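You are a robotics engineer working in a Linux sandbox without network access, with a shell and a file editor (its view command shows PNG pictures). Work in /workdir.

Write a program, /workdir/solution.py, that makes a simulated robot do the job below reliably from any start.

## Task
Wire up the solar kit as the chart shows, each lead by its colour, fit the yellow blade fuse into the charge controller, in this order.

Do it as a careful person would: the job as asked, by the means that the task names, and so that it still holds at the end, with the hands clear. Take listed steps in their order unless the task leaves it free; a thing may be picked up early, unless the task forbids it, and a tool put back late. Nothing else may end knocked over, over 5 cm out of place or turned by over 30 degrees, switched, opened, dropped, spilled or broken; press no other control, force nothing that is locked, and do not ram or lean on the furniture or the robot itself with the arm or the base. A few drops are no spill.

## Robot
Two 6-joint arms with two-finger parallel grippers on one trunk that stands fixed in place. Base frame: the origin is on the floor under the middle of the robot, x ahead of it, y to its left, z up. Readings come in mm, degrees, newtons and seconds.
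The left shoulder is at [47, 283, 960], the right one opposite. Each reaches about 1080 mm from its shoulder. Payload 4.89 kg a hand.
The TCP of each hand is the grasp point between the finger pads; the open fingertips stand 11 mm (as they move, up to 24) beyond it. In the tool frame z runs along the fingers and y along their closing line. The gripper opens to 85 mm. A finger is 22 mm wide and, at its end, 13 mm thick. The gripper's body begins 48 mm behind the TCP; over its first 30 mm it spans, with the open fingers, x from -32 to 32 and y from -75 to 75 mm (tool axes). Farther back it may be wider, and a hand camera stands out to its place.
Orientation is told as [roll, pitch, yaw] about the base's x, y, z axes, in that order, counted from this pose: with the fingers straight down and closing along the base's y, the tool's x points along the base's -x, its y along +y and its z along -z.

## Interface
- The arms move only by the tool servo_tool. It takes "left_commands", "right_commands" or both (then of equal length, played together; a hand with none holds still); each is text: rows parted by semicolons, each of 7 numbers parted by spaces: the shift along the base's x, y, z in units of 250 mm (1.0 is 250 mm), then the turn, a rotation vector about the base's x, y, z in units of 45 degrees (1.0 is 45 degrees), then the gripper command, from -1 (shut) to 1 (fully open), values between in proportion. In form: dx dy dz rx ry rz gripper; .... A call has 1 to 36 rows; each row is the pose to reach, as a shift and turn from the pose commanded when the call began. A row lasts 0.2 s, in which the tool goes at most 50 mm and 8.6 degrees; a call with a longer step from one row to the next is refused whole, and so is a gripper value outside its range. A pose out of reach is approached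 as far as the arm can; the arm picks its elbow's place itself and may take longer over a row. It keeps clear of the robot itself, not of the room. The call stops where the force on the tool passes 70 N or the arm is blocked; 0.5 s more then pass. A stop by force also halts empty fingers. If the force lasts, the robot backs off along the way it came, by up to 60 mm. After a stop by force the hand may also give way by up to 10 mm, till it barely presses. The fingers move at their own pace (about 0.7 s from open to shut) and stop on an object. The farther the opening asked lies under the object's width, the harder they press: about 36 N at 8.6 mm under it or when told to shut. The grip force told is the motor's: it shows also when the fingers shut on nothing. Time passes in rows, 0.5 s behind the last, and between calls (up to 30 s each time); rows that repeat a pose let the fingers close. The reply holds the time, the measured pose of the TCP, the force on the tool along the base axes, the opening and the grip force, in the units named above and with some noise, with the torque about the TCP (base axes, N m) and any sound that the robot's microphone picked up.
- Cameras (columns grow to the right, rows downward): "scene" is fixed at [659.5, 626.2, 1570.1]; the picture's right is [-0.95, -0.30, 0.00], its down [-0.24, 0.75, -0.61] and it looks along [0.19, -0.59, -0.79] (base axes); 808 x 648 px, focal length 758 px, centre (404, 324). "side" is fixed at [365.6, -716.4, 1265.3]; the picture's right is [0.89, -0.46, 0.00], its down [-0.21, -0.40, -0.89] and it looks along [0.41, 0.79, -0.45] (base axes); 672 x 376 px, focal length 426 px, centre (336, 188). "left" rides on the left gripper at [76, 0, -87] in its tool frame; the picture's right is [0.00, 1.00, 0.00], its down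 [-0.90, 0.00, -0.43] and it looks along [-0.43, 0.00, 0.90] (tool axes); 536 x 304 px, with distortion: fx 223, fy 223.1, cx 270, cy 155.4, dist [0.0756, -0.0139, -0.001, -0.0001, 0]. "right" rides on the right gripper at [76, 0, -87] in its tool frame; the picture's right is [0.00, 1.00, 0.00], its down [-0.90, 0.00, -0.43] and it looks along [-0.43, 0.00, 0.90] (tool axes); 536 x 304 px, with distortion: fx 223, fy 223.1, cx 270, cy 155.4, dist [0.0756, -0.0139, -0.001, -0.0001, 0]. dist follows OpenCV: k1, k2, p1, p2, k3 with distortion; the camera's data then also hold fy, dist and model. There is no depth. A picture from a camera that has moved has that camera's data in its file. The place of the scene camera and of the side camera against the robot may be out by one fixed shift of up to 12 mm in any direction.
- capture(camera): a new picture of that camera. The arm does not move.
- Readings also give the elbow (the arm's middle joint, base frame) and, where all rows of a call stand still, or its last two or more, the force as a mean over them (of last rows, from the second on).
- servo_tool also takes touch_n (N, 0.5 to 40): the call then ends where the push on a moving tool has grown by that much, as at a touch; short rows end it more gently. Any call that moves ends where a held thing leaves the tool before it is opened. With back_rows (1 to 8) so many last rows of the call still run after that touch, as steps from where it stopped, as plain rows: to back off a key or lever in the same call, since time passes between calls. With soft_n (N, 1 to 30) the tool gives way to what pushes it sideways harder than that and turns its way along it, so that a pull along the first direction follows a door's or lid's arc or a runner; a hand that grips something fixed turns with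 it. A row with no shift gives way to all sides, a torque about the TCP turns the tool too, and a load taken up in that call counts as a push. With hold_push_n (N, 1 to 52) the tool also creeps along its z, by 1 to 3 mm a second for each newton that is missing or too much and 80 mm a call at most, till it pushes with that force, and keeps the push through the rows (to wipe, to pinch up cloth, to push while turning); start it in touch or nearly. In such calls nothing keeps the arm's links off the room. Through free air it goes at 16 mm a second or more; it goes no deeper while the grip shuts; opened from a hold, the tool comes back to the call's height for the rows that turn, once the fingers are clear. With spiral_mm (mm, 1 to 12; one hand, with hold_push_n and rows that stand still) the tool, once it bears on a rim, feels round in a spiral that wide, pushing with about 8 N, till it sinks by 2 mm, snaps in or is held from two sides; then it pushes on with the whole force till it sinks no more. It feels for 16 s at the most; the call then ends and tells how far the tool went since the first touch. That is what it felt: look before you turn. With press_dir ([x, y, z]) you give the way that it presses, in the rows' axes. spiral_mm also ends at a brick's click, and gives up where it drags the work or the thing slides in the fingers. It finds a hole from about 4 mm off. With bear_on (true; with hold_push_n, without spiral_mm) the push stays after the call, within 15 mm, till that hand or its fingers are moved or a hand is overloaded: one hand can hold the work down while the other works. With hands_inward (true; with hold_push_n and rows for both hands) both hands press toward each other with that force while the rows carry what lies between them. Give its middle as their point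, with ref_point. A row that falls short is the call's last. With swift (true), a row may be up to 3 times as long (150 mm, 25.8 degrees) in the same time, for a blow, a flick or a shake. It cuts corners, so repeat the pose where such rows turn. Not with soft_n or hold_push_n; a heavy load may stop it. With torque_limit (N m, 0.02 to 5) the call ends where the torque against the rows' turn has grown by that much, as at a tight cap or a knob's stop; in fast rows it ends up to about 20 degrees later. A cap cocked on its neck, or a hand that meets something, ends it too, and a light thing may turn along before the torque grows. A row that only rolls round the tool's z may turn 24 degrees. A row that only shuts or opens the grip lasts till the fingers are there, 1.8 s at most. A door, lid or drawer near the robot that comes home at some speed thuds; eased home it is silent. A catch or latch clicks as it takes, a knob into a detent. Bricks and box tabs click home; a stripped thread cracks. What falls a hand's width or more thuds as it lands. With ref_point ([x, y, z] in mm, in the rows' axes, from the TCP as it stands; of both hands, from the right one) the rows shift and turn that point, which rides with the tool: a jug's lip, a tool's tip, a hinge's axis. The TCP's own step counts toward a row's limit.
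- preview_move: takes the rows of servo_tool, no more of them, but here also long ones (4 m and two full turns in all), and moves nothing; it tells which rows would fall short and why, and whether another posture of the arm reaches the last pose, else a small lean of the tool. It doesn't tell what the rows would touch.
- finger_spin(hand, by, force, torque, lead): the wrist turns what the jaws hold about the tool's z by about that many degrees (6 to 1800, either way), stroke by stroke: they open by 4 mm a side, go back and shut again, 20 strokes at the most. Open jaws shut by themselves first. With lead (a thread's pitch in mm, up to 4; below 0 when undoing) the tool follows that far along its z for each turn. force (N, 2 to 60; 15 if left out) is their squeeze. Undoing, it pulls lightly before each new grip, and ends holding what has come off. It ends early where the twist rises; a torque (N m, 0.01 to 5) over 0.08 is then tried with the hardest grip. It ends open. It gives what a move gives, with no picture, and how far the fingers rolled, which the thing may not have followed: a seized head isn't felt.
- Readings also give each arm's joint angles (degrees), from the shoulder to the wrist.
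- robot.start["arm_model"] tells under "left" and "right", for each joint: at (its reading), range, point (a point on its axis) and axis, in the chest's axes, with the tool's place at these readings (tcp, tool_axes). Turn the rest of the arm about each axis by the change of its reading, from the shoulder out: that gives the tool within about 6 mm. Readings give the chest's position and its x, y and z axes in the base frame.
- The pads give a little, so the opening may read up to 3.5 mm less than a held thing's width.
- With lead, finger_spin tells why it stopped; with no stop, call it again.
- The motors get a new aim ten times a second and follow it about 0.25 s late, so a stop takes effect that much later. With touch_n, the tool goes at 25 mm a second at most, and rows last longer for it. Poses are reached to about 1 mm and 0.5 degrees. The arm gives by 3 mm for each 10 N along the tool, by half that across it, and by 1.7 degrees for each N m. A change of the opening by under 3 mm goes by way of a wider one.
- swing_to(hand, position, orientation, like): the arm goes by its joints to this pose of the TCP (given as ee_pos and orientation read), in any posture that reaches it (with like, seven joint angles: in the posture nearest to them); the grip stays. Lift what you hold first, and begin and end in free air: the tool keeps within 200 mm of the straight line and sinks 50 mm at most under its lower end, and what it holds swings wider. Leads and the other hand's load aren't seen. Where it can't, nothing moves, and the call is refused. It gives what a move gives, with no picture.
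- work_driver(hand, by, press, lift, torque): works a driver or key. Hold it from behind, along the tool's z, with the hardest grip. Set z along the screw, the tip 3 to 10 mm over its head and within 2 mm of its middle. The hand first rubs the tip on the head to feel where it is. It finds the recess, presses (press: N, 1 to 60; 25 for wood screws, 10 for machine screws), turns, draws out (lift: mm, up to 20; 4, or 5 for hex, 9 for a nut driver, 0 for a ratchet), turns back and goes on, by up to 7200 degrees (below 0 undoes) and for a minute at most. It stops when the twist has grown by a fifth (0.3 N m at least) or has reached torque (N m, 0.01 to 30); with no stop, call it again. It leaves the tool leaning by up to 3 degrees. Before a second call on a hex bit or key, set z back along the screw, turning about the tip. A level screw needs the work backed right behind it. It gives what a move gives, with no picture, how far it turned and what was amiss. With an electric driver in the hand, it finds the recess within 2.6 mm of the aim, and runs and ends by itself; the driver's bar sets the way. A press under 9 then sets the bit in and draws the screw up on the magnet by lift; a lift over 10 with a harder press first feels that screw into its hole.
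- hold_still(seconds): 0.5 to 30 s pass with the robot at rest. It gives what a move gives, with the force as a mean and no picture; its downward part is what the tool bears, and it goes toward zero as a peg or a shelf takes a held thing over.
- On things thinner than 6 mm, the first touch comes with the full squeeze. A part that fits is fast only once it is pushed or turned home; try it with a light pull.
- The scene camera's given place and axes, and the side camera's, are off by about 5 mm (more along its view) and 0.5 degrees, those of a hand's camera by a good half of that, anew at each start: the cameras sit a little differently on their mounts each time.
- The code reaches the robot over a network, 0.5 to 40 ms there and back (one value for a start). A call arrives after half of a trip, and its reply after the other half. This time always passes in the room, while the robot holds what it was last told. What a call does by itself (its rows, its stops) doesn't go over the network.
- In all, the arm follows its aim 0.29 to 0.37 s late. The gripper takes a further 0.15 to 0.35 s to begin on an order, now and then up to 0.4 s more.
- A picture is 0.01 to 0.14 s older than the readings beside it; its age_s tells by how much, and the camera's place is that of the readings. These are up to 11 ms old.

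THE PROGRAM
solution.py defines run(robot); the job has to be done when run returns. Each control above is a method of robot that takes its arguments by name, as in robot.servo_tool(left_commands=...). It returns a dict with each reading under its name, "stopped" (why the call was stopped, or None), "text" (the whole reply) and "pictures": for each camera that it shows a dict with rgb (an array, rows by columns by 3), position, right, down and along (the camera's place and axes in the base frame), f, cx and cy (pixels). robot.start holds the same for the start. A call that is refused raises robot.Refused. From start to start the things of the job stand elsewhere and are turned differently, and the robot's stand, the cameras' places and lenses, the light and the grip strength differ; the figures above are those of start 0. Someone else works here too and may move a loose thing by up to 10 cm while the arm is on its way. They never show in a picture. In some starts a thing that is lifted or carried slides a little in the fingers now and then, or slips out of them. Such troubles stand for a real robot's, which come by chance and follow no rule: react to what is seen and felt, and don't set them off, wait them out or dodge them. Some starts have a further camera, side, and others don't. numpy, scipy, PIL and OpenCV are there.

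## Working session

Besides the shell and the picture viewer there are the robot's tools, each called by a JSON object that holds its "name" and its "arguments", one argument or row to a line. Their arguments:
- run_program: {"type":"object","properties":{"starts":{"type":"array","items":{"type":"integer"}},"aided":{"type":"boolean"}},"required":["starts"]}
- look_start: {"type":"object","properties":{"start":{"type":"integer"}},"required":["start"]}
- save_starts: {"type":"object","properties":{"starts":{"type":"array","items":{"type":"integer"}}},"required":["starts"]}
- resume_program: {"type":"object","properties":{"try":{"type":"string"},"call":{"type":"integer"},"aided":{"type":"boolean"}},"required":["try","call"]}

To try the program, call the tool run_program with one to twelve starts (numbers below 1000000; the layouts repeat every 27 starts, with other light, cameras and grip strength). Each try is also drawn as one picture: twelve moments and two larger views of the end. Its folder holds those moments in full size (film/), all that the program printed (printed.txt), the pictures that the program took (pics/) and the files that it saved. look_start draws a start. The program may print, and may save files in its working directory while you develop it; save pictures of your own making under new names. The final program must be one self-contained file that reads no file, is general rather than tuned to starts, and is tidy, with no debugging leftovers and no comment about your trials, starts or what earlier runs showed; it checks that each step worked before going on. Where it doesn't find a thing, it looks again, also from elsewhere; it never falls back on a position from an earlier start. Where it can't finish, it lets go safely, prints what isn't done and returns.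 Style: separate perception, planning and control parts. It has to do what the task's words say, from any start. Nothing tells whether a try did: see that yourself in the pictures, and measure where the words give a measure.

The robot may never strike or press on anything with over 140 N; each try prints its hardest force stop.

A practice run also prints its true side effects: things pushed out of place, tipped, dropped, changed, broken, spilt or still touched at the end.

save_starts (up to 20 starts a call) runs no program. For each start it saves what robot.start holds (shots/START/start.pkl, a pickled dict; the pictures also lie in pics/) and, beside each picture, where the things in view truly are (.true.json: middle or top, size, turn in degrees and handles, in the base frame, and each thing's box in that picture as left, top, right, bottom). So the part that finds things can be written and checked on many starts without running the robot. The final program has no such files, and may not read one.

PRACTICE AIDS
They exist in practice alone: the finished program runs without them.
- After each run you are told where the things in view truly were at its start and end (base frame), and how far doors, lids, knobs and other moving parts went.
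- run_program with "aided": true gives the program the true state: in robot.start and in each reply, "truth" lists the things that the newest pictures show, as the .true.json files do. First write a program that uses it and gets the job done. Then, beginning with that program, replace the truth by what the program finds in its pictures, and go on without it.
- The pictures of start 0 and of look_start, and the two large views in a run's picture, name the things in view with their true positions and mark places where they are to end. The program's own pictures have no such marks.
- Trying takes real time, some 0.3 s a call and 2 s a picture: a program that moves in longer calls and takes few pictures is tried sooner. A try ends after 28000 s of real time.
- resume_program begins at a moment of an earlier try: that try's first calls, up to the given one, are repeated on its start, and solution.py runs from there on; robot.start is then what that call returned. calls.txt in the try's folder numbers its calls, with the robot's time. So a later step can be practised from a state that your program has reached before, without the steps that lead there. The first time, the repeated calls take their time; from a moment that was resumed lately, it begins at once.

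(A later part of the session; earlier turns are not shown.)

```bash
cd /workdir && cat src/36_close_up* src/40_space* src/42_grasps*
```

```text
# --- Close looks at one thing ---------------------------------------------------------

def refit(thing, view, kit, neighbours):
    """The thing as a second view shows it. The two views together tell if it lies on top of something."""
    patches = [Patch(each, kit, thing.colour, thing.pose.p) for each in (thing.view, view)]
    for patch in patches:
        patch.leave_out([other for other in neighbours if other.colour == thing.colour])

    def placed(values):
        return replace(thing, pose=level_pose(thing.pose.p + values[:3], thing.pose.heading + values[3]))

    def cost(values):
        return sum(patch.misfit(placed(values)) for patch in patches) + 6.0 * abs(values[2])

    lifted = np.r_[on_level(thing.view.pose.p, thing.pose.p, thing.pose.p[2] + 18) - thing.pose.p, 0]
    values, _ = min((descend(cost, start, vec(2, 2, 3, 6)) for start in (np.zeros(4), lifted)), key=lambda fit: fit[1])
    fresh = placed(values) if values[2] > 11 else thing
    seen = patches[1].judged(fresh)
    return replace(fresh, match=seen.match, trust=seen.trust)


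def trapped_lead(view, thing, held):
    """Whether another lead has got between the fingers together with the thing."""
    x, y, z = np.meshgrid(np.arange(-12, 13), np.linspace(-0.35, 0.35, 7) * thing.size[1], (0, 7, 14))
    points = view.tool.to_world(held.to_world(np.column_stack([x.ravel(), y.ravel(), z.ravel()])))
    over_body = points[z.ravel() < 10][None]
    vivid = np.max([view.layers[colour] for colour in COLOURS if colour not in (thing.colour, "white")], axis=0)
    return view.sample(vivid, over_body).mean() > 0.08


def stands_in_socket(view, kit, socket, colour):
    """Whether the view shows a plug of this colour in the socket."""
    others = replace(kit, seated={other: c for other, c in kit.seated.items() if other != socket})
    plug = Thing("plug", colour, kit.seat(socket))
    patch = Patch(view, others, colour, plug.pose.p)
    rear = patch.outline([plug.pose.to_world(rod(-24.0, -6.0, 3.5))])
    return (rear * patch.own).sum() > 0.6 * rear.sum() and find_hole(view, kit.frame, kit.sockets[socket], (2, 2)) is None


def line_kernel(length, angle):
    reach = int(length / 2)
    kernel = np.zeros((2 * reach + 1,) * 2, np.uint8)
    end = np.round(reach * heading_vector(angle)[:2]).astype(int)
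    return cv2.line(kernel, reach - end, reach + end, 1)


def lead_masks(view, kit, sheet):
    """For each colour, where on the sheet a lead of it is in plain sight."""
    open_view = ~view.fingers & np.isinf(view.depth_to(kit.frame, grown(kit.device_boxes(), 1.5)))
    masks = {colour: (view.sample(view.layers[colour] * open_view, sheet.points) > 0.45) & kit.on_table(sheet.points, 2.0)
             for colour in (*COLOURS, "wood")}
    return {colour: cv2.morphologyEx(mask.astype(np.uint8), cv2.MORPH_OPEN, np.ones((2, 2), np.uint8))
            for colour, mask in masks.items()}


def crossings(view, kit, centre):
    """For pairs (upper colour, lower colour), the area in which the upper lead interrupts the lower one."""
    sheet = Sheet(vec(*centre[:2], kit.table + 4), kit.frame.R[:, 0], kit.frame.R[:, 1], (400, 560), 1.0)
    masks = lead_masks(view, kit, sheet)
    areas = {}
    for lower in COLOURS:
        bridged = np.zeros_like(masks[lower])
        for angle in range(0, 180, 10):
            along = cv2.morphologyEx(masks[lower], cv2.MORPH_OPEN, line_kernel(9, angle))
            bridged |= cv2.morphologyEx(along, cv2.MORPH_CLOSE, line_kernel(25, angle))
        gaps = bridged * (1 - cv2.dilate(masks[lower], disc(3)))
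        areas.update({(upper, lower): int((gaps * masks[upper]).sum()) for upper in COLOURS if upper != lower})
    return areas


class Clutter:
    """A map of what lies around a thing: flat where a lead lies, raised where something stands higher."""

    def __init__(self, thing, kit, neighbours):
        self.thing, view = thing, thing.view
        centre = vec(*thing.pose.p[:2], thing.underside + 4.0)
        self.sheet = sheet = Sheet(centre, kit.frame.R[:, 0], kit.frame.R[:, 1], (440, 640), 1.0)
        masks = lead_masks(view, kit, sheet)
        self.stretches = self._follow_lead(masks) if thing.kind == "plug" else []

        def outline(hulls):
            return (sheet.outline(view.pose.p, hulls, 1) > 0.5).astype(np.uint8)

        body = outline(thing.hulls[:1])
        own = outline(thing.hulls + [thing.pose.to_world(hull) for hull in METAL_PARTS[thing.kind]]
                      + [stretch.hulls[0] for stretch in self.stretches])
        others = np.max([mask for colour, mask in masks.items() if colour != thing.colour], axis=0)
        others *= 1 - cv2.dilate(outline([thing.pose.to_world(hull) for hull in METAL_PARTS[thing.kind]]), disc(5))
        flat = np.maximum(others, masks[thing.colour] * (1 - cv2.dilate(own, disc(5))))
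        self.flat = cv2.morphologyEx(flat, cv2.MORPH_OPEN, np.ones((2, 2), np.uint8))
        covering = self.flat * cv2.erode(body, disc(7))
        self.raised = np.max([cv2.morphologyEx(self.flat, cv2.MORPH_OPEN, disc(11)),
                              outline([other.hulls[0] for other in neighbours]),
                              self.flat * cv2.dilate(covering, disc(41)) * (covering.sum() > 6)], axis=0)
        unknown = view.sample(~view.fingers, sheet.points) < 0.5
        self.room = np.minimum(cv2.distanceTransform(1 - self.flat, cv2.DIST_L2, 5), np.where(unknown, 22, 60))

    def at(self, layer, points):
        cells = np.round(self.sheet.cells(points)).astype(int)
        return layer[np.clip(cells[..., 1], 0, layer.shape[0] - 1), np.clip(cells[..., 0], 0, layer.shape[1] - 1)]

    def _follow_lead(self, masks):
        """Stretches of the plug's own lead, 8 mm apart, from its tail as far as the lead can be told."""
        plug = self.thing
        ridge = cv2.GaussianBlur(masks[plug.colour].astype(np.float32), (0, 0), 1.5)
        covered = np.max([masks[colour] for colour in COLOURS if colour != plug.colour], axis=0)
        evidence = np.maximum(ridge, 0.35 * cv2.dilate(covered, disc(3)))
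        point, heading, stretches = plug.pose.to_world((-24, 0, 0)), plug.pose.heading, []
        point = on_level(plug.view.pose.p, point, self.sheet.centre[2])
        for _ in range(16):
            def support(bend):
                line = point - np.outer(np.arange(3, 17, 2), heading_vector(heading + bend))
                return self.at(evidence, line).mean() - 0.002 * abs(bend)

            bend = max(range(-40, 41, 4), key=support)
            if support(bend) < 0.3:
                break
            heading += bend
            point = point - 8 * heading_vector(heading)
            stretches.append(Thing("lead", plug.colour, level_pose(vec(*point[:2], plug.underside + 2.0), heading)))
        return stretches


# ======================================================================================
# Planning
# ======================================================================================

WRIST_RADIUS = 45.0
HOVER_HEIGHT = 55.0


class ArmModel:
    """The reach of one arm with its elbow up, from the robot's own description of its joints."""

    def __init__(self, joints, chest):
        points, axes = np.array(joints["point"], float), np.array(joints["axis"], float)
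        wrist = points[5] + axes[5] * ((points[6] - points[5]) @ axes[5])
        self.base = chest.to_world(points[0])
        self.offset = (wrist - points[0]) @ axes[1]
        self.hand = np.linalg.norm(joints["tcp"] - wrist)
        upper, fore, self.link = np.linalg.norm(
            np.cross([points[3] - points[1], points[4] - points[3], wrist - points[4]], axes[1]), axis=1)
        self.longest = upper + fore - 20.0

    def heading(self, pose):
        """The heading of the plane in which the arm folds."""
        out = pose.p - self.hand * pose.R[:, 2] - self.base
        return heading_of(out) - math.degrees(math.asin(self.offset / max(math.hypot(*out[:2]), 200.0)))

    def wrist_balls(self, pose):
        """Centres of balls that hold the wrist; None if the pose is out of reach."""
        heading = self.heading(pose)
        ahead, side = heading_vector(heading), heading_vector(heading + 90)
        link = unit(np.cross(pose.R[:, 2], side))
        wrist = pose.p - self.hand * pose.R[:, 2]
        joint = wrist - self.link * link
        stretch = math.hypot((joint - self.base) @ ahead, joint[2] - self.base[2])
        if not 300 < stretch < self.longest or link @ pose.R[:, 0] > math.cos(math.radians(14)):
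            return None
        return np.vstack([wrist + np.outer((-25, 15, 50, 85), pose.R[:, 2]), wrist - np.outer((50, 115), link),
                          joint - np.outer((0.4, 0.8, 1.2), self.offset * side)])


@functools.lru_cache(maxsize=None)
def hand_points(opening):
    """Points on the hand's surface, in the tool frame."""
    inner, tip = opening / 2, fingertip_reach(opening)
    knuckle = 63 + 0.25 * inner
    points = []
    for back in range(0, 100, 8):
        outer = np.interp(back, (0, 26, 36, 46, 54, 84), (*(inner + vec(13, 13, 18, 30, 34)), knuckle))
        half = 11 if back < 30 else 14
        for side in (-1, 1):
            points += [(x, side * y, tip - back) for x in (-half, 0, half) for y in ((inner + outer) / 2, outer)]
            points += [(x, side * inner, tip - back) for x in ((-11, 11) if back < 38 else (-20, 20))]
    for angle in np.radians(np.arange(0, 360, 24)):
        points += [(radius * math.cos(angle), 40 * math.sin(angle), z)
                   for radius, z in ((32, -48), (32, -70), (39, -88), (39, -115), (41, -142))]
    for low, high in (((45, -16, -116), (98, 16, -80)), ((-58, -21, -118), (-35, 21, -79))):
        points += list(itertools.product(*np.linspace(low, high, 3).T))
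    return np.array(points, float)


def gap_to_boxes(points, boxes):
    """The least distance from any of the points to any of the boxes."""
    outside = np.maximum(np.maximum(boxes[:, :1] - points, points - boxes[:, 1:]), 0)
    return math.sqrt((outside ** 2).sum(axis=2).min(initial=1e8))


def lean_and_spin(axes):
    """Split a tool orientation into its lean from the vertical (a rotation vector) and a spin about it."""
    lean = unit(np.cross(-UP, axes[:, 2])) * math.degrees(math.acos(np.clip(-axes[2, 2], -1, 1)))
    return lean, heading_of((from_rotvec(-lean) @ axes @ FINGERS_DOWN)[:, 0])


class Space:
    """Where the hands may go: within their reach and clear of the table and the kit."""

    TRAVEL_HEIGHT = 50.0     # over the table: above the loose things and the leads
    TRAVEL_GAP = 10.0

    def __init__(self, start):
        chest = Pose(vec(*start["chest position"]), np.array(start["chest axes"], float).T)
        self.arms = {hand: ArmModel(start["arm_model"][hand], chest) for hand in HANDS}
        self.frame = level_pose(BENCH_HEIGHT * UP, 0.0)
        self.boxes = np.zeros((0, 2, 3))

    def update(self, kit):
        self.frame, self.boxes = kit.frame, np.concatenate([kit.device_boxes(), kit.plug_boxes()])

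    def gap(self, hand, pose, opening, floor=0.0, load=()):
        """The hand's distance from the kit; -1 if out of reach or lower than floor over the table."""
        balls = self.arms[hand].wrist_balls(pose)
        if balls is None:
            return -1.0
        points = self.frame.to_local(pose.to_world(np.vstack([hand_points(round(opening)), *load])))
        if points[:, 2].min() < floor:
            return -1.0
        near = (self.boxes[:, 0] < points.max(axis=0) + 60) & (self.boxes[:, 1] > points.min(axis=0) - 60)
        return min(gap_to_boxes(points, self.boxes[near.all(axis=1)]),
                   gap_to_boxes(self.frame.to_local(balls), self.boxes) - WRIST_RADIUS)

    def path(self, hand, waypoints, step=10.0):
        """Closely spaced poses through the waypoints; the wrist spins the way that its joint allows."""
        def coordinates(pose):
            (lean, spin), ahead = lean_and_spin(pose.R), self.arms[hand].heading(pose)
            return np.r_[pose.p, lean, ahead + wrap(spin - ahead)]

        poses = [waypoints[0]]
        for a, b in itertools.pairwise(map(coordinates, waypoints)):
            count = math.ceil(max(np.linalg.norm((b - a)[:3]), 4 * np.linalg.norm((b - a)[3:]), 1e-3) / step)
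            poses += [Pose(c[:3], from_rotvec(c[3:6]) @ tool_axes(c[6])) for c in np.linspace(a, b, count + 1)[1:]]
        return poses

    def clear(self, hand, waypoints, opening, margin, floor=0.0, load=()):
        return all(self.gap(hand, pose, opening, floor, load) >= margin
                   for pose in self.path(hand, waypoints, 15.0)[::-1])

    def route(self, hand, start, goal, opening, load=(), arch=0.0):
        """Waypoints from start to goal, as straight as the kit allows, or arched; None if there is no way."""
        margin = min(self.TRAVEL_GAP, *(0.6 * self.gap(hand, end, opening, -9, load) for end in (start, goal)))
        heights = [pose.to_world(hand_points(round(opening)))[:, 2].min() - self.frame.p[2] for pose in (start, goal)]
        floor = min(self.TRAVEL_HEIGHT, min(heights) - 3)

        def aside(pose, back, up):
            inward = unit((self.arms[hand].base - pose.p) * vec(1, 1, 0))
            return pose.shifted(back * unit(inward - self.frame.R[:, 0]) + up * UP)

        detours = sorted(itertools.product((0, 40, 90, 170), (0, 30, 80, 160)), key=sum)
        arched = [pose.shifted(0.15 * (other.p - pose.p) + arch * UP) for pose, other in ((start, goal), (goal, start))]
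        tries = ([arched, []] if arch > 20 else [[]]) + [[aside(start, *way), aside(goal, *way)] for way in detours[1:]]
        tries += [[aside(start, 0, up), aside(start, back, up), aside(goal, back, up), aside(goal, 0, up)]
                  for back in (90, 170) for up in (0, 60, 120)]
        for vias in tries:
            if self.clear(hand, [start, *vias, goal], opening, margin, floor, load):
                return [*vias, goal]
        return None

    def viewpoint(self, hand, target, distance, heading=0.0, tilt=0.0, roll=0.0, opening=85.0):
        """A pose that shows the target clear of the fingers, as near the wish as can be; else None."""
        for more_tilt, farther in sorted(itertools.product((0, 8, 16, 26), (0, 30, 70, 120)),
                                         key=lambda change: 5 * change[0] + change[1]):
            axes = tool_axes(heading, tilt + more_tilt, roll)
            pose = Pose(target - axes @ (CLEAR_SIGHT * (distance + farther) + CAMERA_IN_TOOL), axes)
            if self.gap(hand, pose, opening, self.TRAVEL_HEIGHT) > 1.5 * self.TRAVEL_GAP:
                return pose
        return None

    def parking(self, hand):
        base = self.arms[hand].base
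        return Pose(base + vec(470.0, math.copysign(130.0, base[1]), 120.0), FINGERS_DOWN)


# --- Grasps ---------------------------------------------------------------------------

class Style(NamedTuple):
    """How the hand sits on a thing that lies flat."""
    spin: float      # the hand's heading less the thing's: a multiple of 90
    skew: float      # further spin, which the closing fingers pass on to the thing
    tilt: float
    roll: float
    along: float     # how far ahead of the thing's middle the fingertips are, in the hand's heading
    spare: float     # opening beyond the thing's width
    rise: float      # the fingertips' height over the surface

    @property
    def height(self):
        """The height on the thing's side from which the pads bite."""
        return self.rise + (self.spare / 2 + 13) * abs(math.sin(math.radians(self.roll)))


def styles(highest, **options):
    """The combinations of the options, each given as {value: cost}, as (cost, style)."""
    choices = itertools.product(*(options[name].items() for name in Style._fields))
    priced = [(sum(cost for _, cost in choice), Style(*(value for value, _ in choice))) for choice in choices]
    return sorted((cost, style) for cost, style in priced if style.height <= highest)


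def end_on_styles(over, half_width):
    """Pinches on a thing's two ends, above what sticks out of them; they need no room at its sides."""
    priced = styles(99, spin={90: 6, 270: 6}, skew={0: 0, 12: 2, -12: 2}, tilt={25: 0, 15: 1, 38: 2}, roll={0: 0},
                    along={-1: 0, -4: 1, -7: 3}, spare={12: 0}, rise={0: 0})

    def rise(style):
        tilt = math.radians(style.tilt)
        return over - max(11 * math.cos(tilt) - style.along - half_width, 0) * math.tan(tilt)

    return [(cost, style._replace(rise=max(rise(style), 2.0))) for cost, style in priced]


PLUGGING_STYLES = styles(7.5, spin={0: 0}, skew={0: 0, 12: 3, -12: 3, 24: 9, -24: 9}, tilt={25: 0, 15: 2, 35: 3, 5: 5},
                         roll={0: 0, 10: 4, -10: 4, 20: 13, -20: 13}, along={-2: 0, -8: 3, 3: 5},
                         spare={14: 0, 7: 4}, rise={1.5: 0, 5.5: 4})
FITTING_STYLES = styles(1.0, spin={180: 0}, skew={0: 0}, tilt={-55: 0, -48: 2}, roll={0: 0}, along={-4: 0},
                        spare={12: 0, 8: 3}, rise={0.8: 0})
MOVING_STYLES = {
    "plug": sorted(end_on_styles(11.0, 3.7) + styles(
        7.5, spin={0: 0, 180: 2}, skew={0: 0, 20: 5, -20: 5}, tilt={15: 0, 30: 2, 0: 1, -15: 2, -30: 4},
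        roll={0: 0, 10: 3, -10: 3, 20: 9, -20: 9}, along={0: 0, -13: 3, 13: 3}, spare={14: 0, 7: 4}, rise={1.5: 0, 5.5: 4})),
    "fuse": sorted(end_on_styles(5.6, 11.0) + styles(
        4.6, spin={0: 0, 180: 0}, skew={0: 0, 15: 4, -15: 4}, tilt={15: 0, 30: 2, 0: 1, -15: 1, -30: 3},
        roll={0: 0, 8: 5, -8: 5}, along={0: 0, -8: 3, 8: 3}, spare={14: 0, 8: 3}, rise={1.2: 0, 4.5: 6})),
    "rest": styles(9, spin={0: 0, 90: 0, 180: 0, 270: 0}, skew={0: 0}, tilt={10: 0, 25: 1, -10: 1, -25: 3}, roll={0: 0},
                   along={0: 0, -14: 3, 14: 3}, spare={14: 0, 8: 3}, rise={6.5: 0}),
}


def backed_off(pose, height=HOVER_HEIGHT):
    """The pose drawn back along the fingers till it is about that much higher."""
    return pose.shifted(-pose.R[:, 2] * height / max(-pose.R[2, 2], 0.8))


@dataclass
class Grasp:
    hand: str
    thing: Thing
    style: Style

    def __post_init__(self):
        self.width = np.ptp(self.thing.box[:, 0 if self.style.spin % 180 else 1])
        self.opening = self.width + self.style.spare
        self.pose = self._tool_pose(self.style)

    def held(self):
        """The thing's pose in the tool frame, once the fingers have shut and squared it."""
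        square = self.style._replace(skew=0, roll=0, rise=self.style.height)
        return self._tool_pose(square).inverse() @ self.thing.pose

    def _tool_pose(self, style):
        pose = self.thing.pose
        axes = tool_axes(pose.heading + style.spin + style.skew, style.tilt, style.roll)
        pinch = pose.p + style.along * heading_vector(pose.heading + style.spin)
        drop = 11 * abs(axes[2, 0]) + (self.opening / 2 + 13) * abs(axes[2, 1])
        tip = vec(*pinch[:2], self.thing.underside + style.rise + drop)
        across = unit(axes[:, 1] * vec(1, 1, 0))
        tip += across * ((pinch + 3 * UP - tip) @ axes[:, 1]) / (across @ axes[:, 1])
        return Pose(tip - fingertip_reach(self.width) * axes[:, 2], axes)

    def crowding(self, clutter):
        """The cost of what lies where the fingertips land and sweep."""
        x, y, back = np.meshgrid(np.linspace(-11, 11, 8), np.linspace(self.width / 2, self.opening / 2 + 13, 8), (0, 10))
        strip = np.column_stack([x.ravel(), y.ravel(), fingertip_reach(self.width) - back.ravel()])
        points = self.pose.to_world(np.vstack([strip, strip * vec(1, -1, 1)]))
        heights = points[:, 2] - self.thing.underside
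        flat = clutter.at(clutter.flat, points) * (heights < 12) * (1.0 if self.style.rise < 4 else 0.1)
        raised = clutter.at(clutter.raised, points) * (heights < 19)
        return 150 * flat.mean() + 500 * raised.mean()


def can_enter(space, hand, pose, opening, margin=2.0):
    """Whether the hand can come down along its fingers to this pose."""
    return all(space.gap(hand, backed_off(pose, share * HOVER_HEIGHT), opening) >= margin
               for share in (0.0, 1.0, 0.25, 0.5, 0.75))


def grasps_by_cost(space, thing, clutter, priced_styles, hands, limit):
    """The grasps that the hands can make, cheapest first, as (cost, grasp)."""
    hands = sorted(hands, key=lambda hand: abs(space.arms[hand].base[1] - thing.pose.p[1]))
    margin = 2.0 if thing.underside < space.frame.p[2] + 30 else 0.3
    waiting = []
    for number, (cost, style) in enumerate([*priced_styles, (limit, None)]):
        while waiting and waiting[0][0] <= min(cost, limit):
            total, _, grasp = heapq.heappop(waiting)
            yield total, grasp
        if cost >= limit:
            return
        for rank, hand in enumerate(hands):
            grasp = Grasp(hand, thing, style)
            if can_enter(space, hand, grasp.pose, grasp.opening, margin):
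                tight = max(0.0, 6 - space.gap(hand, grasp.pose, grasp.opening))
                crowding = grasp.crowding(clutter) if clutter else 0.0
                heapq.heappush(waiting, (cost + rank + tight + crowding, (number, rank), grasp))
```

```bash
cd /workdir && cat src/44_plans* src/50_arms* src/52_skills*
```

```text
# --- What to do with a thing ----------------------------------------------------------

@dataclass
class Plan:
    """Take the thing with this grasp, then set it down at place or, with no place, fit it."""
    cost: float
    grasp: Grasp
    place: Pose = None


class Planner:
    DETOUR = 13.0          # the cost of setting a thing down and taking it anew
    LIMIT = 70.0

    def __init__(self, space, kit):
        self.space, self.kit = space, kit

    def plugging_pose(self, hand, held, socket):
        """The tool's pose with the held plug home in the socket, rolled as little as can be; else None."""
        seat = self.kit.seat(socket)
        for roll in (0, 12, -12, 24, -24):
            pose = Pose(seat.p, seat.R @ turn("x", roll)) @ held.inverse()
            steps = (pose, pose.shifted(-25 * seat.R[:, 0]), backed_off(pose, 25), backed_off(pose))
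            if all(self.space.gap(hand, step, PLUG_WIDTH + 12) >= 2.0 for step in steps):
                return pose
        return None

    def fitting_pose(self, hand, held):
        """The tool's pose with the held fuse home in its holder; None if the hand cannot get there."""
        for heading in (0, 180):
            pose = self.kit.fuse_seat(heading) @ held.inverse()
            if all(self.space.gap(hand, pose.shifted(up * UP), FUSE_WIDTH) > 0 for up in (12, 45)):
                return pose
        return None

    def for_plug(self, plug, socket, clutter, shunned):
        def pluggable(grasp):
            return self.plugging_pose(grasp.hand, grasp.held, socket) is not None

        def usable(place):
            return self._direct(replace(plug, pose=place), None, PLUGGING_STYLES[:2], pluggable, ()) is not None

        anchors = [self.kit.sockets[other] for other, colour in self.kit.seated.items() if colour == plug.colour]
        direct = self._direct(plug, clutter, PLUGGING_STYLES, pluggable, shunned)
        places = [(cost, place) for cost, place in self._table_places(plug, clutter)
                  if all(np.linalg.norm(place.p - anchor) < LEAD_LENGTH - 60 for anchor in anchors)]
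        return self._moving(plug, clutter, places, usable, shunned, direct) or direct

    def for_fuse(self, fuse, clutter, shunned, fit):
        """Fit the fuse if that is asked and it lies well; else bring it onto the controller's top."""
        def fittable(grasp):
            return self.fitting_pose(grasp.hand, grasp.held) is not None

        def usable(place):
            on_table = place.p[2] < self.kit.table + 30
            return on_table or self._direct(replace(fuse, pose=place), None, FITTING_STYLES, fittable, ()) is not None

        direct = self._direct(fuse, clutter, FITTING_STYLES, fittable, shunned) if fit else None
        places = [(0.02 * abs(heading) + 0.05 * x, self.kit.frame @ level_pose((x, y, CASE_HEIGHT + FUSE_THICKNESS / 2), heading))
                  for x, y in ((30, 58), (30, -58), (45, 65), (45, -65)) for heading in (40, -40, 65, -65, 95, -95)]
        places += [(cost + self.DETOUR, place) for cost, place in self._table_places(fuse, clutter)]
        return self._moving(fuse, clutter, places, usable, shunned, direct) or direct

    def for_rest(self, rest, home, clutter, shunned):
        return self._moving(rest, clutter, [(0.0, home)], lambda place: True, shunned, None)

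    def _direct(self, thing, clutter, priced_styles, serves, shunned):
        hands = [hand for hand in HANDS if any(serves(Grasp(hand, thing, style._replace(tilt=tilt)))
                                               for _, style in priced_styles[:1] for tilt in (style.tilt, style.tilt + 10))]
        for cost, grasp in grasps_by_cost(self.space, thing, clutter, priced_styles, hands, self.LIMIT):
            if (grasp.hand, grasp.style) not in shunned and serves(grasp):
                return Plan(cost, grasp)
        return None

    def _moving(self, thing, clutter, places, usable, shunned, rival):
        """The cheapest way to set the thing down at a usable place, if that is cheaper than the rival plan."""
        best, limit = None, rival.cost - self.DETOUR if rival else self.LIMIT
        places = sorted(places, key=lambda priced: priced[0])
        is_usable = functools.cache(lambda index: usable(places[index][1]))
        grasps = grasps_by_cost(self.space, thing, clutter, MOVING_STYLES[thing.kind], HANDS, limit)
        for cost, grasp in itertools.islice(grasps, 30):
            if (grasp.hand, grasp.style) in shunned:
                continue
            for index, (more, place) in enumerate(places):
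                if cost + more - places[0][0] >= limit:
                    break
                pose = place @ grasp.held.inverse()
                if can_enter(self.space, grasp.hand, pose, grasp.opening, 0.3) and is_usable(index):
                    best, limit = Plan(cost + more + self.DETOUR, grasp, place), cost + more - places[0][0]
                    break
        return best

    def _table_places(self, thing, clutter):
        """Roomy places on the table near the thing, with it turned toward the kit, as (cost, pose)."""
        frame = self.kit.frame
        now = frame.inverse() @ thing.pose
        places = []
        for x in np.arange(-75, self.kit.table_front + 55, -25):
            for y in now.p[1] + np.arange(-275, 276, 25):
                spot = vec(x, y, HALF_HEIGHT[thing.kind])
                cramped = max(0.0, 42 - clutter.at(clutter.room, frame.to_world(spot)))
                for swing in {round(np.clip(-now.heading, -most, most)) for most in (20, 55, 100)}:
                    heading = now.heading + swing
                    cost = 0.03 * np.linalg.norm(spot - now.p) + 0.4 * cramped + 0.03 * abs(heading)
                    if np.linalg.norm(spot - now.p) > 30 or abs(swing) > 30:
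                        places.append((cost, frame @ level_pose(spot, heading)))
        return places

    def resting_place(self, thing, now):
        """Where to put a held thing down for a fresh grip: under where it is, clear of the kit."""
        local = self.kit.frame.to_local(now.p)
        if thing.kind == "fuse" and local[0] > -30:
            return self.kit.frame @ level_pose((30, 58, CASE_HEIGHT + FUSE_THICKNESS / 2), 40)
        x = np.clip(local[0], self.kit.table_front + 60, -110)
        return level_pose(self.kit.frame.to_world((x, local[1], HALF_HEIGHT[thing.kind])), now.heading)

    def dragging(self, thing, clutter):
        """(hand, tool pose with its shut fingertips on the thing, shift) to draw it out; else None."""
        top = thing.pose.p + HALF_HEIGHT[thing.kind] * UP
        depth = self.kit.frame.to_local(top)[0]
        best, best_gap = None, 1.5
        for hand, heading, tilt, roll in itertools.product(HANDS, range(-90, 91, 22), (0, 10, 20, 30), range(-30, 31, 10)):
            axes = tool_axes(heading, tilt, roll)
            points = hand_points(0) @ axes.T
            pose = Pose(top - points[points[:, 2] < points[:, 2].min() + 1].mean(axis=0), axes)
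            shift = -max(depth + 55, 40) * self.kit.frame.R[:, 0]
            steps = [backed_off(pose, up) for up in (0, 30, 60, 90)] + [pose.shifted(share * shift) for share in (0.3, 0.6, 1)]
            gap = math.inf
            for step in steps:
                gap = min(gap, self.space.gap(hand, step, 0), 12.0) if gap > best_gap else gap
            if gap > best_gap:
                best, best_gap = (hand, pose, shift), gap
        return best


def outer_plug(plugs, kit):
    """Of a lead's two loose plugs, the one to take first: it leaves without crossing its own lead."""
    return min(plugs, key=lambda plug: kit.frame.to_local(plug.pose.p)[0])


# ======================================================================================
# Control
# ======================================================================================

class Arms:
    """Moves the hands and keeps their latest readings and the poses last commanded."""

    MOST_ROWS = 36
    ROW_TURN = 8.0

    def __init__(self, robot, space):
        self.robot, self.space, self.reading = robot, space, robot.start
        self.aim = {hand: self.pose(hand) for hand in HANDS}
        self.width = {hand: 0.0 if self.reading[hand + "_grasp_force"] > 5 else self.opening(hand) for hand in HANDS}
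        self.cameras = {}

    def pose(self, hand):
        return Pose(vec(*self.reading[hand + "_ee_pos"]),
                    turn("xyz", self.reading[hand + "_orientation"]) @ FINGERS_DOWN)

    def opening(self, hand):
        return float(np.clip(self.reading[hand + "_opening"], 0.0, 85.0))

    def force(self, hand):
        return vec(*self.reading[hand + "_ft_force"])

    def heard(self, *sounds):
        return any(sound in str(self.reading.get("heard", "")) for sound in sounds)

    def _call(self, rows, **options):
        """One servo call; rows holds a list of poses for each hand that moves. Returns why it stopped."""
        commands = {}
        for hand, poses in rows.items():
            aim, grip = self.aim[hand], np.clip(self.width[hand] / 42.5 - 1, -1, 1)
            numbers = [np.r_[(pose.p - aim.p) / 250, to_rotvec(pose.R @ aim.R.T) / 45, grip] for pose in poses]
            commands[hand + "_commands"] = "; ".join(" ".join(f"{n:.5f}" for n in row) for row in numbers)
        try:
            self.reading = self.robot.servo_tool(**commands, **options)
        except self.robot.Refused as refusal:
            raise Setback(f"a move was refused: {refusal}") from refusal
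        for hand, poses in rows.items():
            strayed = np.linalg.norm(self.pose(hand).p - poses[-1].p) > 25
            gave_way = self.reading["stopped"] or "hold_push_n" in options
            self.aim[hand] = self.pose(hand) if gave_way or strayed else poses[-1]
        return self.reading["stopped"]

    def _rows(self, hand, waypoints, pace):
        """Poses one row apart along the waypoints, with a gentle start and end; pace is mm a row."""
        poses = self.space.path(hand, [self.aim[hand], *waypoints], pace / 12)
        efforts = [max(np.linalg.norm(b.p - a.p) / pace, np.linalg.norm(to_rotvec(b.R @ a.R.T)) / self.ROW_TURN)
                   for a, b in itertools.pairwise(poses)]
        done = np.cumsum([0.0] + efforts)
        for count in itertools.count(1):
            steps = np.minimum(0.3 * np.minimum(np.arange(1, count + 1), np.arange(count, 0, -1)), 0.9)
            if steps.sum() >= done[-1]:
                marks = np.cumsum(steps)[:-1] * done[-1] / steps.sum()
                return [poses[index] for index in np.searchsorted(done, marks)] + [poses[-1]]

    def follow(self, routes, pace=48.0, rest=2, **options):
        """Take each hand along its waypoints, then rest for some rows. Returns why it stopped early."""
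        rows = {hand: self._rows(hand, waypoints, pace) for hand, waypoints in routes.items()}
        count = max(map(len, rows.values())) + rest
        rows = {hand: poses + poses[-1:] * (count - len(poses)) for hand, poses in rows.items()}
        for first in range(0, count, self.MOST_ROWS):
            stopped = self._call({hand: poses[first:first + self.MOST_ROWS] for hand, poses in rows.items()}, **options)
            if stopped:
                return stopped
        return None

    def move(self, hand, *waypoints, **options):
        stopped = self.follow({hand: waypoints}, **options)
        if stopped:
            raise Setback(f"the {hand} hand was stopped: {stopped}")

    def travel(self, goals, load=(), arch=0.0, **options):
        """Take each hand to its goal by a route that keeps clear of the kit."""
        routes = {hand: self.space.route(hand, self.aim[hand], goal, max(self.opening(hand), self.width[hand]), load, arch)
                  for hand, goal in goals.items()}
        if None in routes.values():
            raise Setback("there is no clear way for the hand")
        stopped = self.follow(routes, **options)
        if stopped:
            raise Setback(f"a hand was stopped on its way: {stopped}")

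    def work_at(self, hand, goal, **options):
        """Take the hand to the goal, with the other hand parked out of its way."""
        other = HANDS[1 - HANDS.index(hand)]
        parking = self.space.parking(other)
        goals = {hand: goal}
        if np.linalg.norm(self.aim[other].p - parking.p) > 30:
            side = math.copysign(1.0, parking.p[1])
            goals[other] = parking
            if side * self.aim[other].p[1] - max(side * goal.p[1], side * self.aim[hand].p[1]) < 330:
                self.travel({other: goals.pop(other)}, rest=0)
        self.travel(goals, **options)

    def view(self, hand, target, distance, heading=0.0, tilt=0.0, roll=0.0):
        """Look at the target with this hand, or the nearer one. Returns a list of one view, or none."""
        nearest = sorted(HANDS, key=lambda h: abs(self.space.arms[h].base[1] - target[1])
                         + 0.1 * np.linalg.norm(self.aim[h].p - target))
        for hand in [hand] if hand else nearest:
            goal = self.space.viewpoint(hand, target, distance, heading, tilt, roll, self.width[hand])
            if goal is not None:
                self.work_at(hand, goal, rest=4)
                return [self.look(hand)]
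        return []

    def settle(self, hand, goal):
        """Wait till the hand has come to rest, and take out what error is left."""
        self.move(hand, goal, pace=20.0, rest=3)
        self.aim[hand] = self.pose(hand)
        if np.linalg.norm(self.aim[hand].p - goal.p) > 0.5:
            self.move(hand, goal, pace=20.0)

    def probe(self, hand, goal, touch, pace=4.0):
        """Go slowly toward the goal. True if the hand touched something on the way."""
        return bool(self.follow({hand: [goal]}, pace=pace, rest=1, touch_n=touch))

    def press(self, hand, direction, force, rows=5, **options):
        self._call({hand: [self.aim[hand]] * rows}, hold_push_n=force, press_dir=list(map(float, direction)), **options)

    def hold(self, hand, rows=3):
        self._call({hand: [self.aim[hand]] * rows})

    def grip(self, hand, width):
        self.width[hand] = width
        self.hold(hand)

    def look(self, hand):
        picture = self.robot.capture(camera=hand)["pictures"][hand]
        if hand not in self.cameras:
            self.cameras[hand] = Camera(picture)
        return View(self.cameras[hand], picture, self.pose(hand), self.opening(hand))


class Skills:
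    """What one hand does with one thing. Each skill checks itself and raises Setback if it failed."""

    def __init__(self, arms, planner):
        self.arms, self.planner, self.kit = arms, planner, planner.kit
        self.grasp = None      # of the thing now in a hand
        self.held = None       # its pose in the tool frame

    @property
    def load(self):
        return (self.held.to_world(self.grasp.thing.extent),)

    def close_in(self, grasp, overview):
        """Hover over the thing and look again; returns the grasp made to fit what is seen."""
        arms, hand, thing = self.arms, grasp.hand, grasp.thing
        arms.width[hand] = grasp.opening
        arms.work_at(hand, backed_off(grasp.pose), rest=3)
        view = arms.look(hand)
        if Patch(view, self.kit, thing.kind, thing.colour, thing.pose.p).match(thing.pose)[1] < 0.4:
            return grasp
        fresh = refit([overview, view], self.kit, thing)
        trace("refit", fresh.pose.p, fresh.pose.p - thing.pose.p, "h%.0f" % fresh.pose.heading, "dh%.0f" % wrap(fresh.pose.heading - thing.pose.heading), "pitch%.0f" % math.degrees(math.asin(fresh.pose.R[2, 0])), "m%.2f" % fresh.match)  #DEV
        if fresh.match < 0.55:
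            raise Setback(f"the {thing.name} is no longer where it was")
        return Grasp(hand, fresh, grasp.style)

    def pick(self, grasp):
        arms, hand = self.arms, grasp.hand
        arms.settle(hand, backed_off(grasp.pose, 22.0))
        if arms.probe(hand, grasp.pose, 4.0):
            short = arms.pose(hand).p[2] - grasp.pose.p[2]
            trace("touch short %.1f" % short)  #DEV
            if short > 4.5:
                arms.move(hand, backed_off(grasp.pose))
                raise Setback(f"the fingers met something above the {grasp.thing.name}")
            arms.move(hand, arms.aim[hand].shifted(0.8 * UP))
        self.held = grasp.held.shifted((grasp.pose.p - arms.aim[hand].p) @ grasp.pose.R * vec(1, 0, 1))
        arms.grip(hand, 0.0)
        self.grasp = grasp
        if not self.holding():
            opening = arms.opening(hand)
            self.let_go()
            raise Setback(f"the fingers shut to {opening:.1f} mm on the {grasp.thing.name}")
        arms.move(hand, backed_off(arms.aim[hand]), pace=25.0, rest=1)
        self.check_grip()

    def holding(self):
        return -3.5 < self.arms.opening(self.grasp.hand) - self.grasp.width < 2.0

    def check_grip(self):
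        if not self.holding():
            raise Setback(f"the {self.grasp.thing.name} slipped out of the fingers")

    def carry(self, goal, rest=2):
        hand = self.grasp.hand
        arch = min(0.25 * np.linalg.norm(goal.p - self.arms.aim[hand].p), 70.0) if self.grasp.thing.kind == "plug" else 0
        self.arms.travel({hand: goal}, self.load, arch, pace=32.0, rest=rest)
        self.check_grip()

    def look_at_hold(self):
        """Update the held thing's pose from a picture of it between the fingers."""
        thing = self.grasp.thing
        held, match = fit_held(self.arms.look(self.grasp.hand), self.kit, thing, self.held)
        trace("held", held.p - self.held.p, to_rotvec(held.R @ self.held.R.T), "m%.2f" % match)  #DEV
        if match > 0.5:
            self.held = held

    def let_go(self):
        hand, opening = self.grasp.hand, self.grasp.opening
        self.grasp = None
        self.arms.grip(hand, opening)
        self.arms.move(hand, backed_off(self.arms.aim[hand]), pace=25.0, rest=0)

    def set_down(self, place):
        """Lower the held thing at the place till it touches, and let go."""
        arms, hand = self.arms, self.grasp.hand
        pose = place @ self.held.inverse()
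        self.carry(backed_off(pose), rest=0)
        arms.move(hand, pose.shifted(12 * UP), pace=20.0)
        if arms.probe(hand, pose.shifted(-1.5 * UP), 2.5, pace=2.5):
            arms.move(hand, arms.aim[hand].shifted(0.7 * UP), rest=0)
        self.let_go()

    def plug_in(self, socket):
        arms, hand, inward = self.arms, self.grasp.hand, self.kit.frame.R[:, 0]

        def home():
            pose = self.planner.plugging_pose(hand, self.held, socket)
            if pose is None:
                raise Setback(f"the {self.grasp.thing.name} sits too badly in the fingers")
            return pose

        for _ in range(2):
            self.carry(home().shifted(30 * UP - 125 * inward), rest=3)
            self.look_at_hold()
            pose = home()
            arms.move(hand, pose.shifted(12 * UP - 50 * inward), pose.shifted(-19 * inward), pace=25.0, rest=0)
            arms.settle(hand, pose.shifted(-19 * inward))
            self.check_grip()
            if self._push_home(pose, inward, 20.0, 5.0):
                self.kit.seated[socket] = self.grasp.thing.colour
                self.let_go()
                return
            arms.move(hand, arms.aim[hand].shifted(-25 * inward), pose.shifted(20 * UP - 60 * inward), pace=15.0)
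            self.check_grip()
        raise Setback(f"the {self.grasp.thing.name} would not go into its socket")

    def fit_fuse(self):
        arms, hand = self.arms, self.grasp.hand

        def home():
            pose = self.planner.fitting_pose(hand, self.held)
            if pose is None:
                raise Setback("the fuse sits too badly in the fingers")
            return pose

        for _ in range(2):
            self.carry(home().shifted(40 * UP), rest=3)
            self.look_at_hold()
            pose = home()
            arms.settle(hand, pose.shifted((BLADE_LENGTH + 6) * UP))
            self.check_grip()
            arms.look(hand)  #DEV
            if self._push_home(pose, -UP, 25.0, 3.0):
                arms.look(hand)  #DEV
                self.let_go()
                return
            arms.look(hand)  #DEV
            arms.move(hand, arms.aim[hand].shifted(30 * UP), pace=10.0)
            self.check_grip()
        raise Setback("the fuse would not go into its holder")

    def _push_home(self, pose, direction, force, search):
        """Touch the opening's rim, feel for the opening and press in. True once it is heard to catch."""
        arms, hand = self.arms, self.grasp.hand
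        arms.probe(hand, pose.shifted(3 * direction), 3.0, pace=2.5)
        trace("touch at", (arms.pose(hand).p - pose.p))  #DEV
        if not arms.heard("snap", "click"):
            arms.press(hand, direction, force, spiral_mm=search)
            trace("spiral to", (arms.pose(hand).p - pose.p))  #DEV
        if not arms.heard("snap", "click") and (arms.pose(hand).p - pose.p) @ direction > -5.0:
            arms.press(hand, direction, 1.6 * force, rows=8)
            trace("press to", (arms.pose(hand).p - pose.p))  #DEV
        return arms.heard("snap", "click")

    def drag(self, hand, pose, shift):
        """Press the shut fingertips lightly on a thing and draw it along the table."""
        arms = self.arms
        arms.width[hand] = 0.0
        arms.work_at(hand, backed_off(pose, 90.0))
        if arms.probe(hand, backed_off(pose, 8.0), 5.0, pace=5.0):
            arms.move(hand, backed_off(pose, 90.0), pace=20.0)
            raise Setback("the hand met something on its way down")
        if arms.probe(hand, pose.shifted(-4 * UP), 2.0, pace=2.0):
            arms.follow({hand: [arms.aim[hand].shifted(shift)]}, pace=6.0, hold_push_n=3.0, press_dir=[0, 0, -1])
        arms.move(hand, backed_off(arms.aim[hand], 90.0), pace=25.0)
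```

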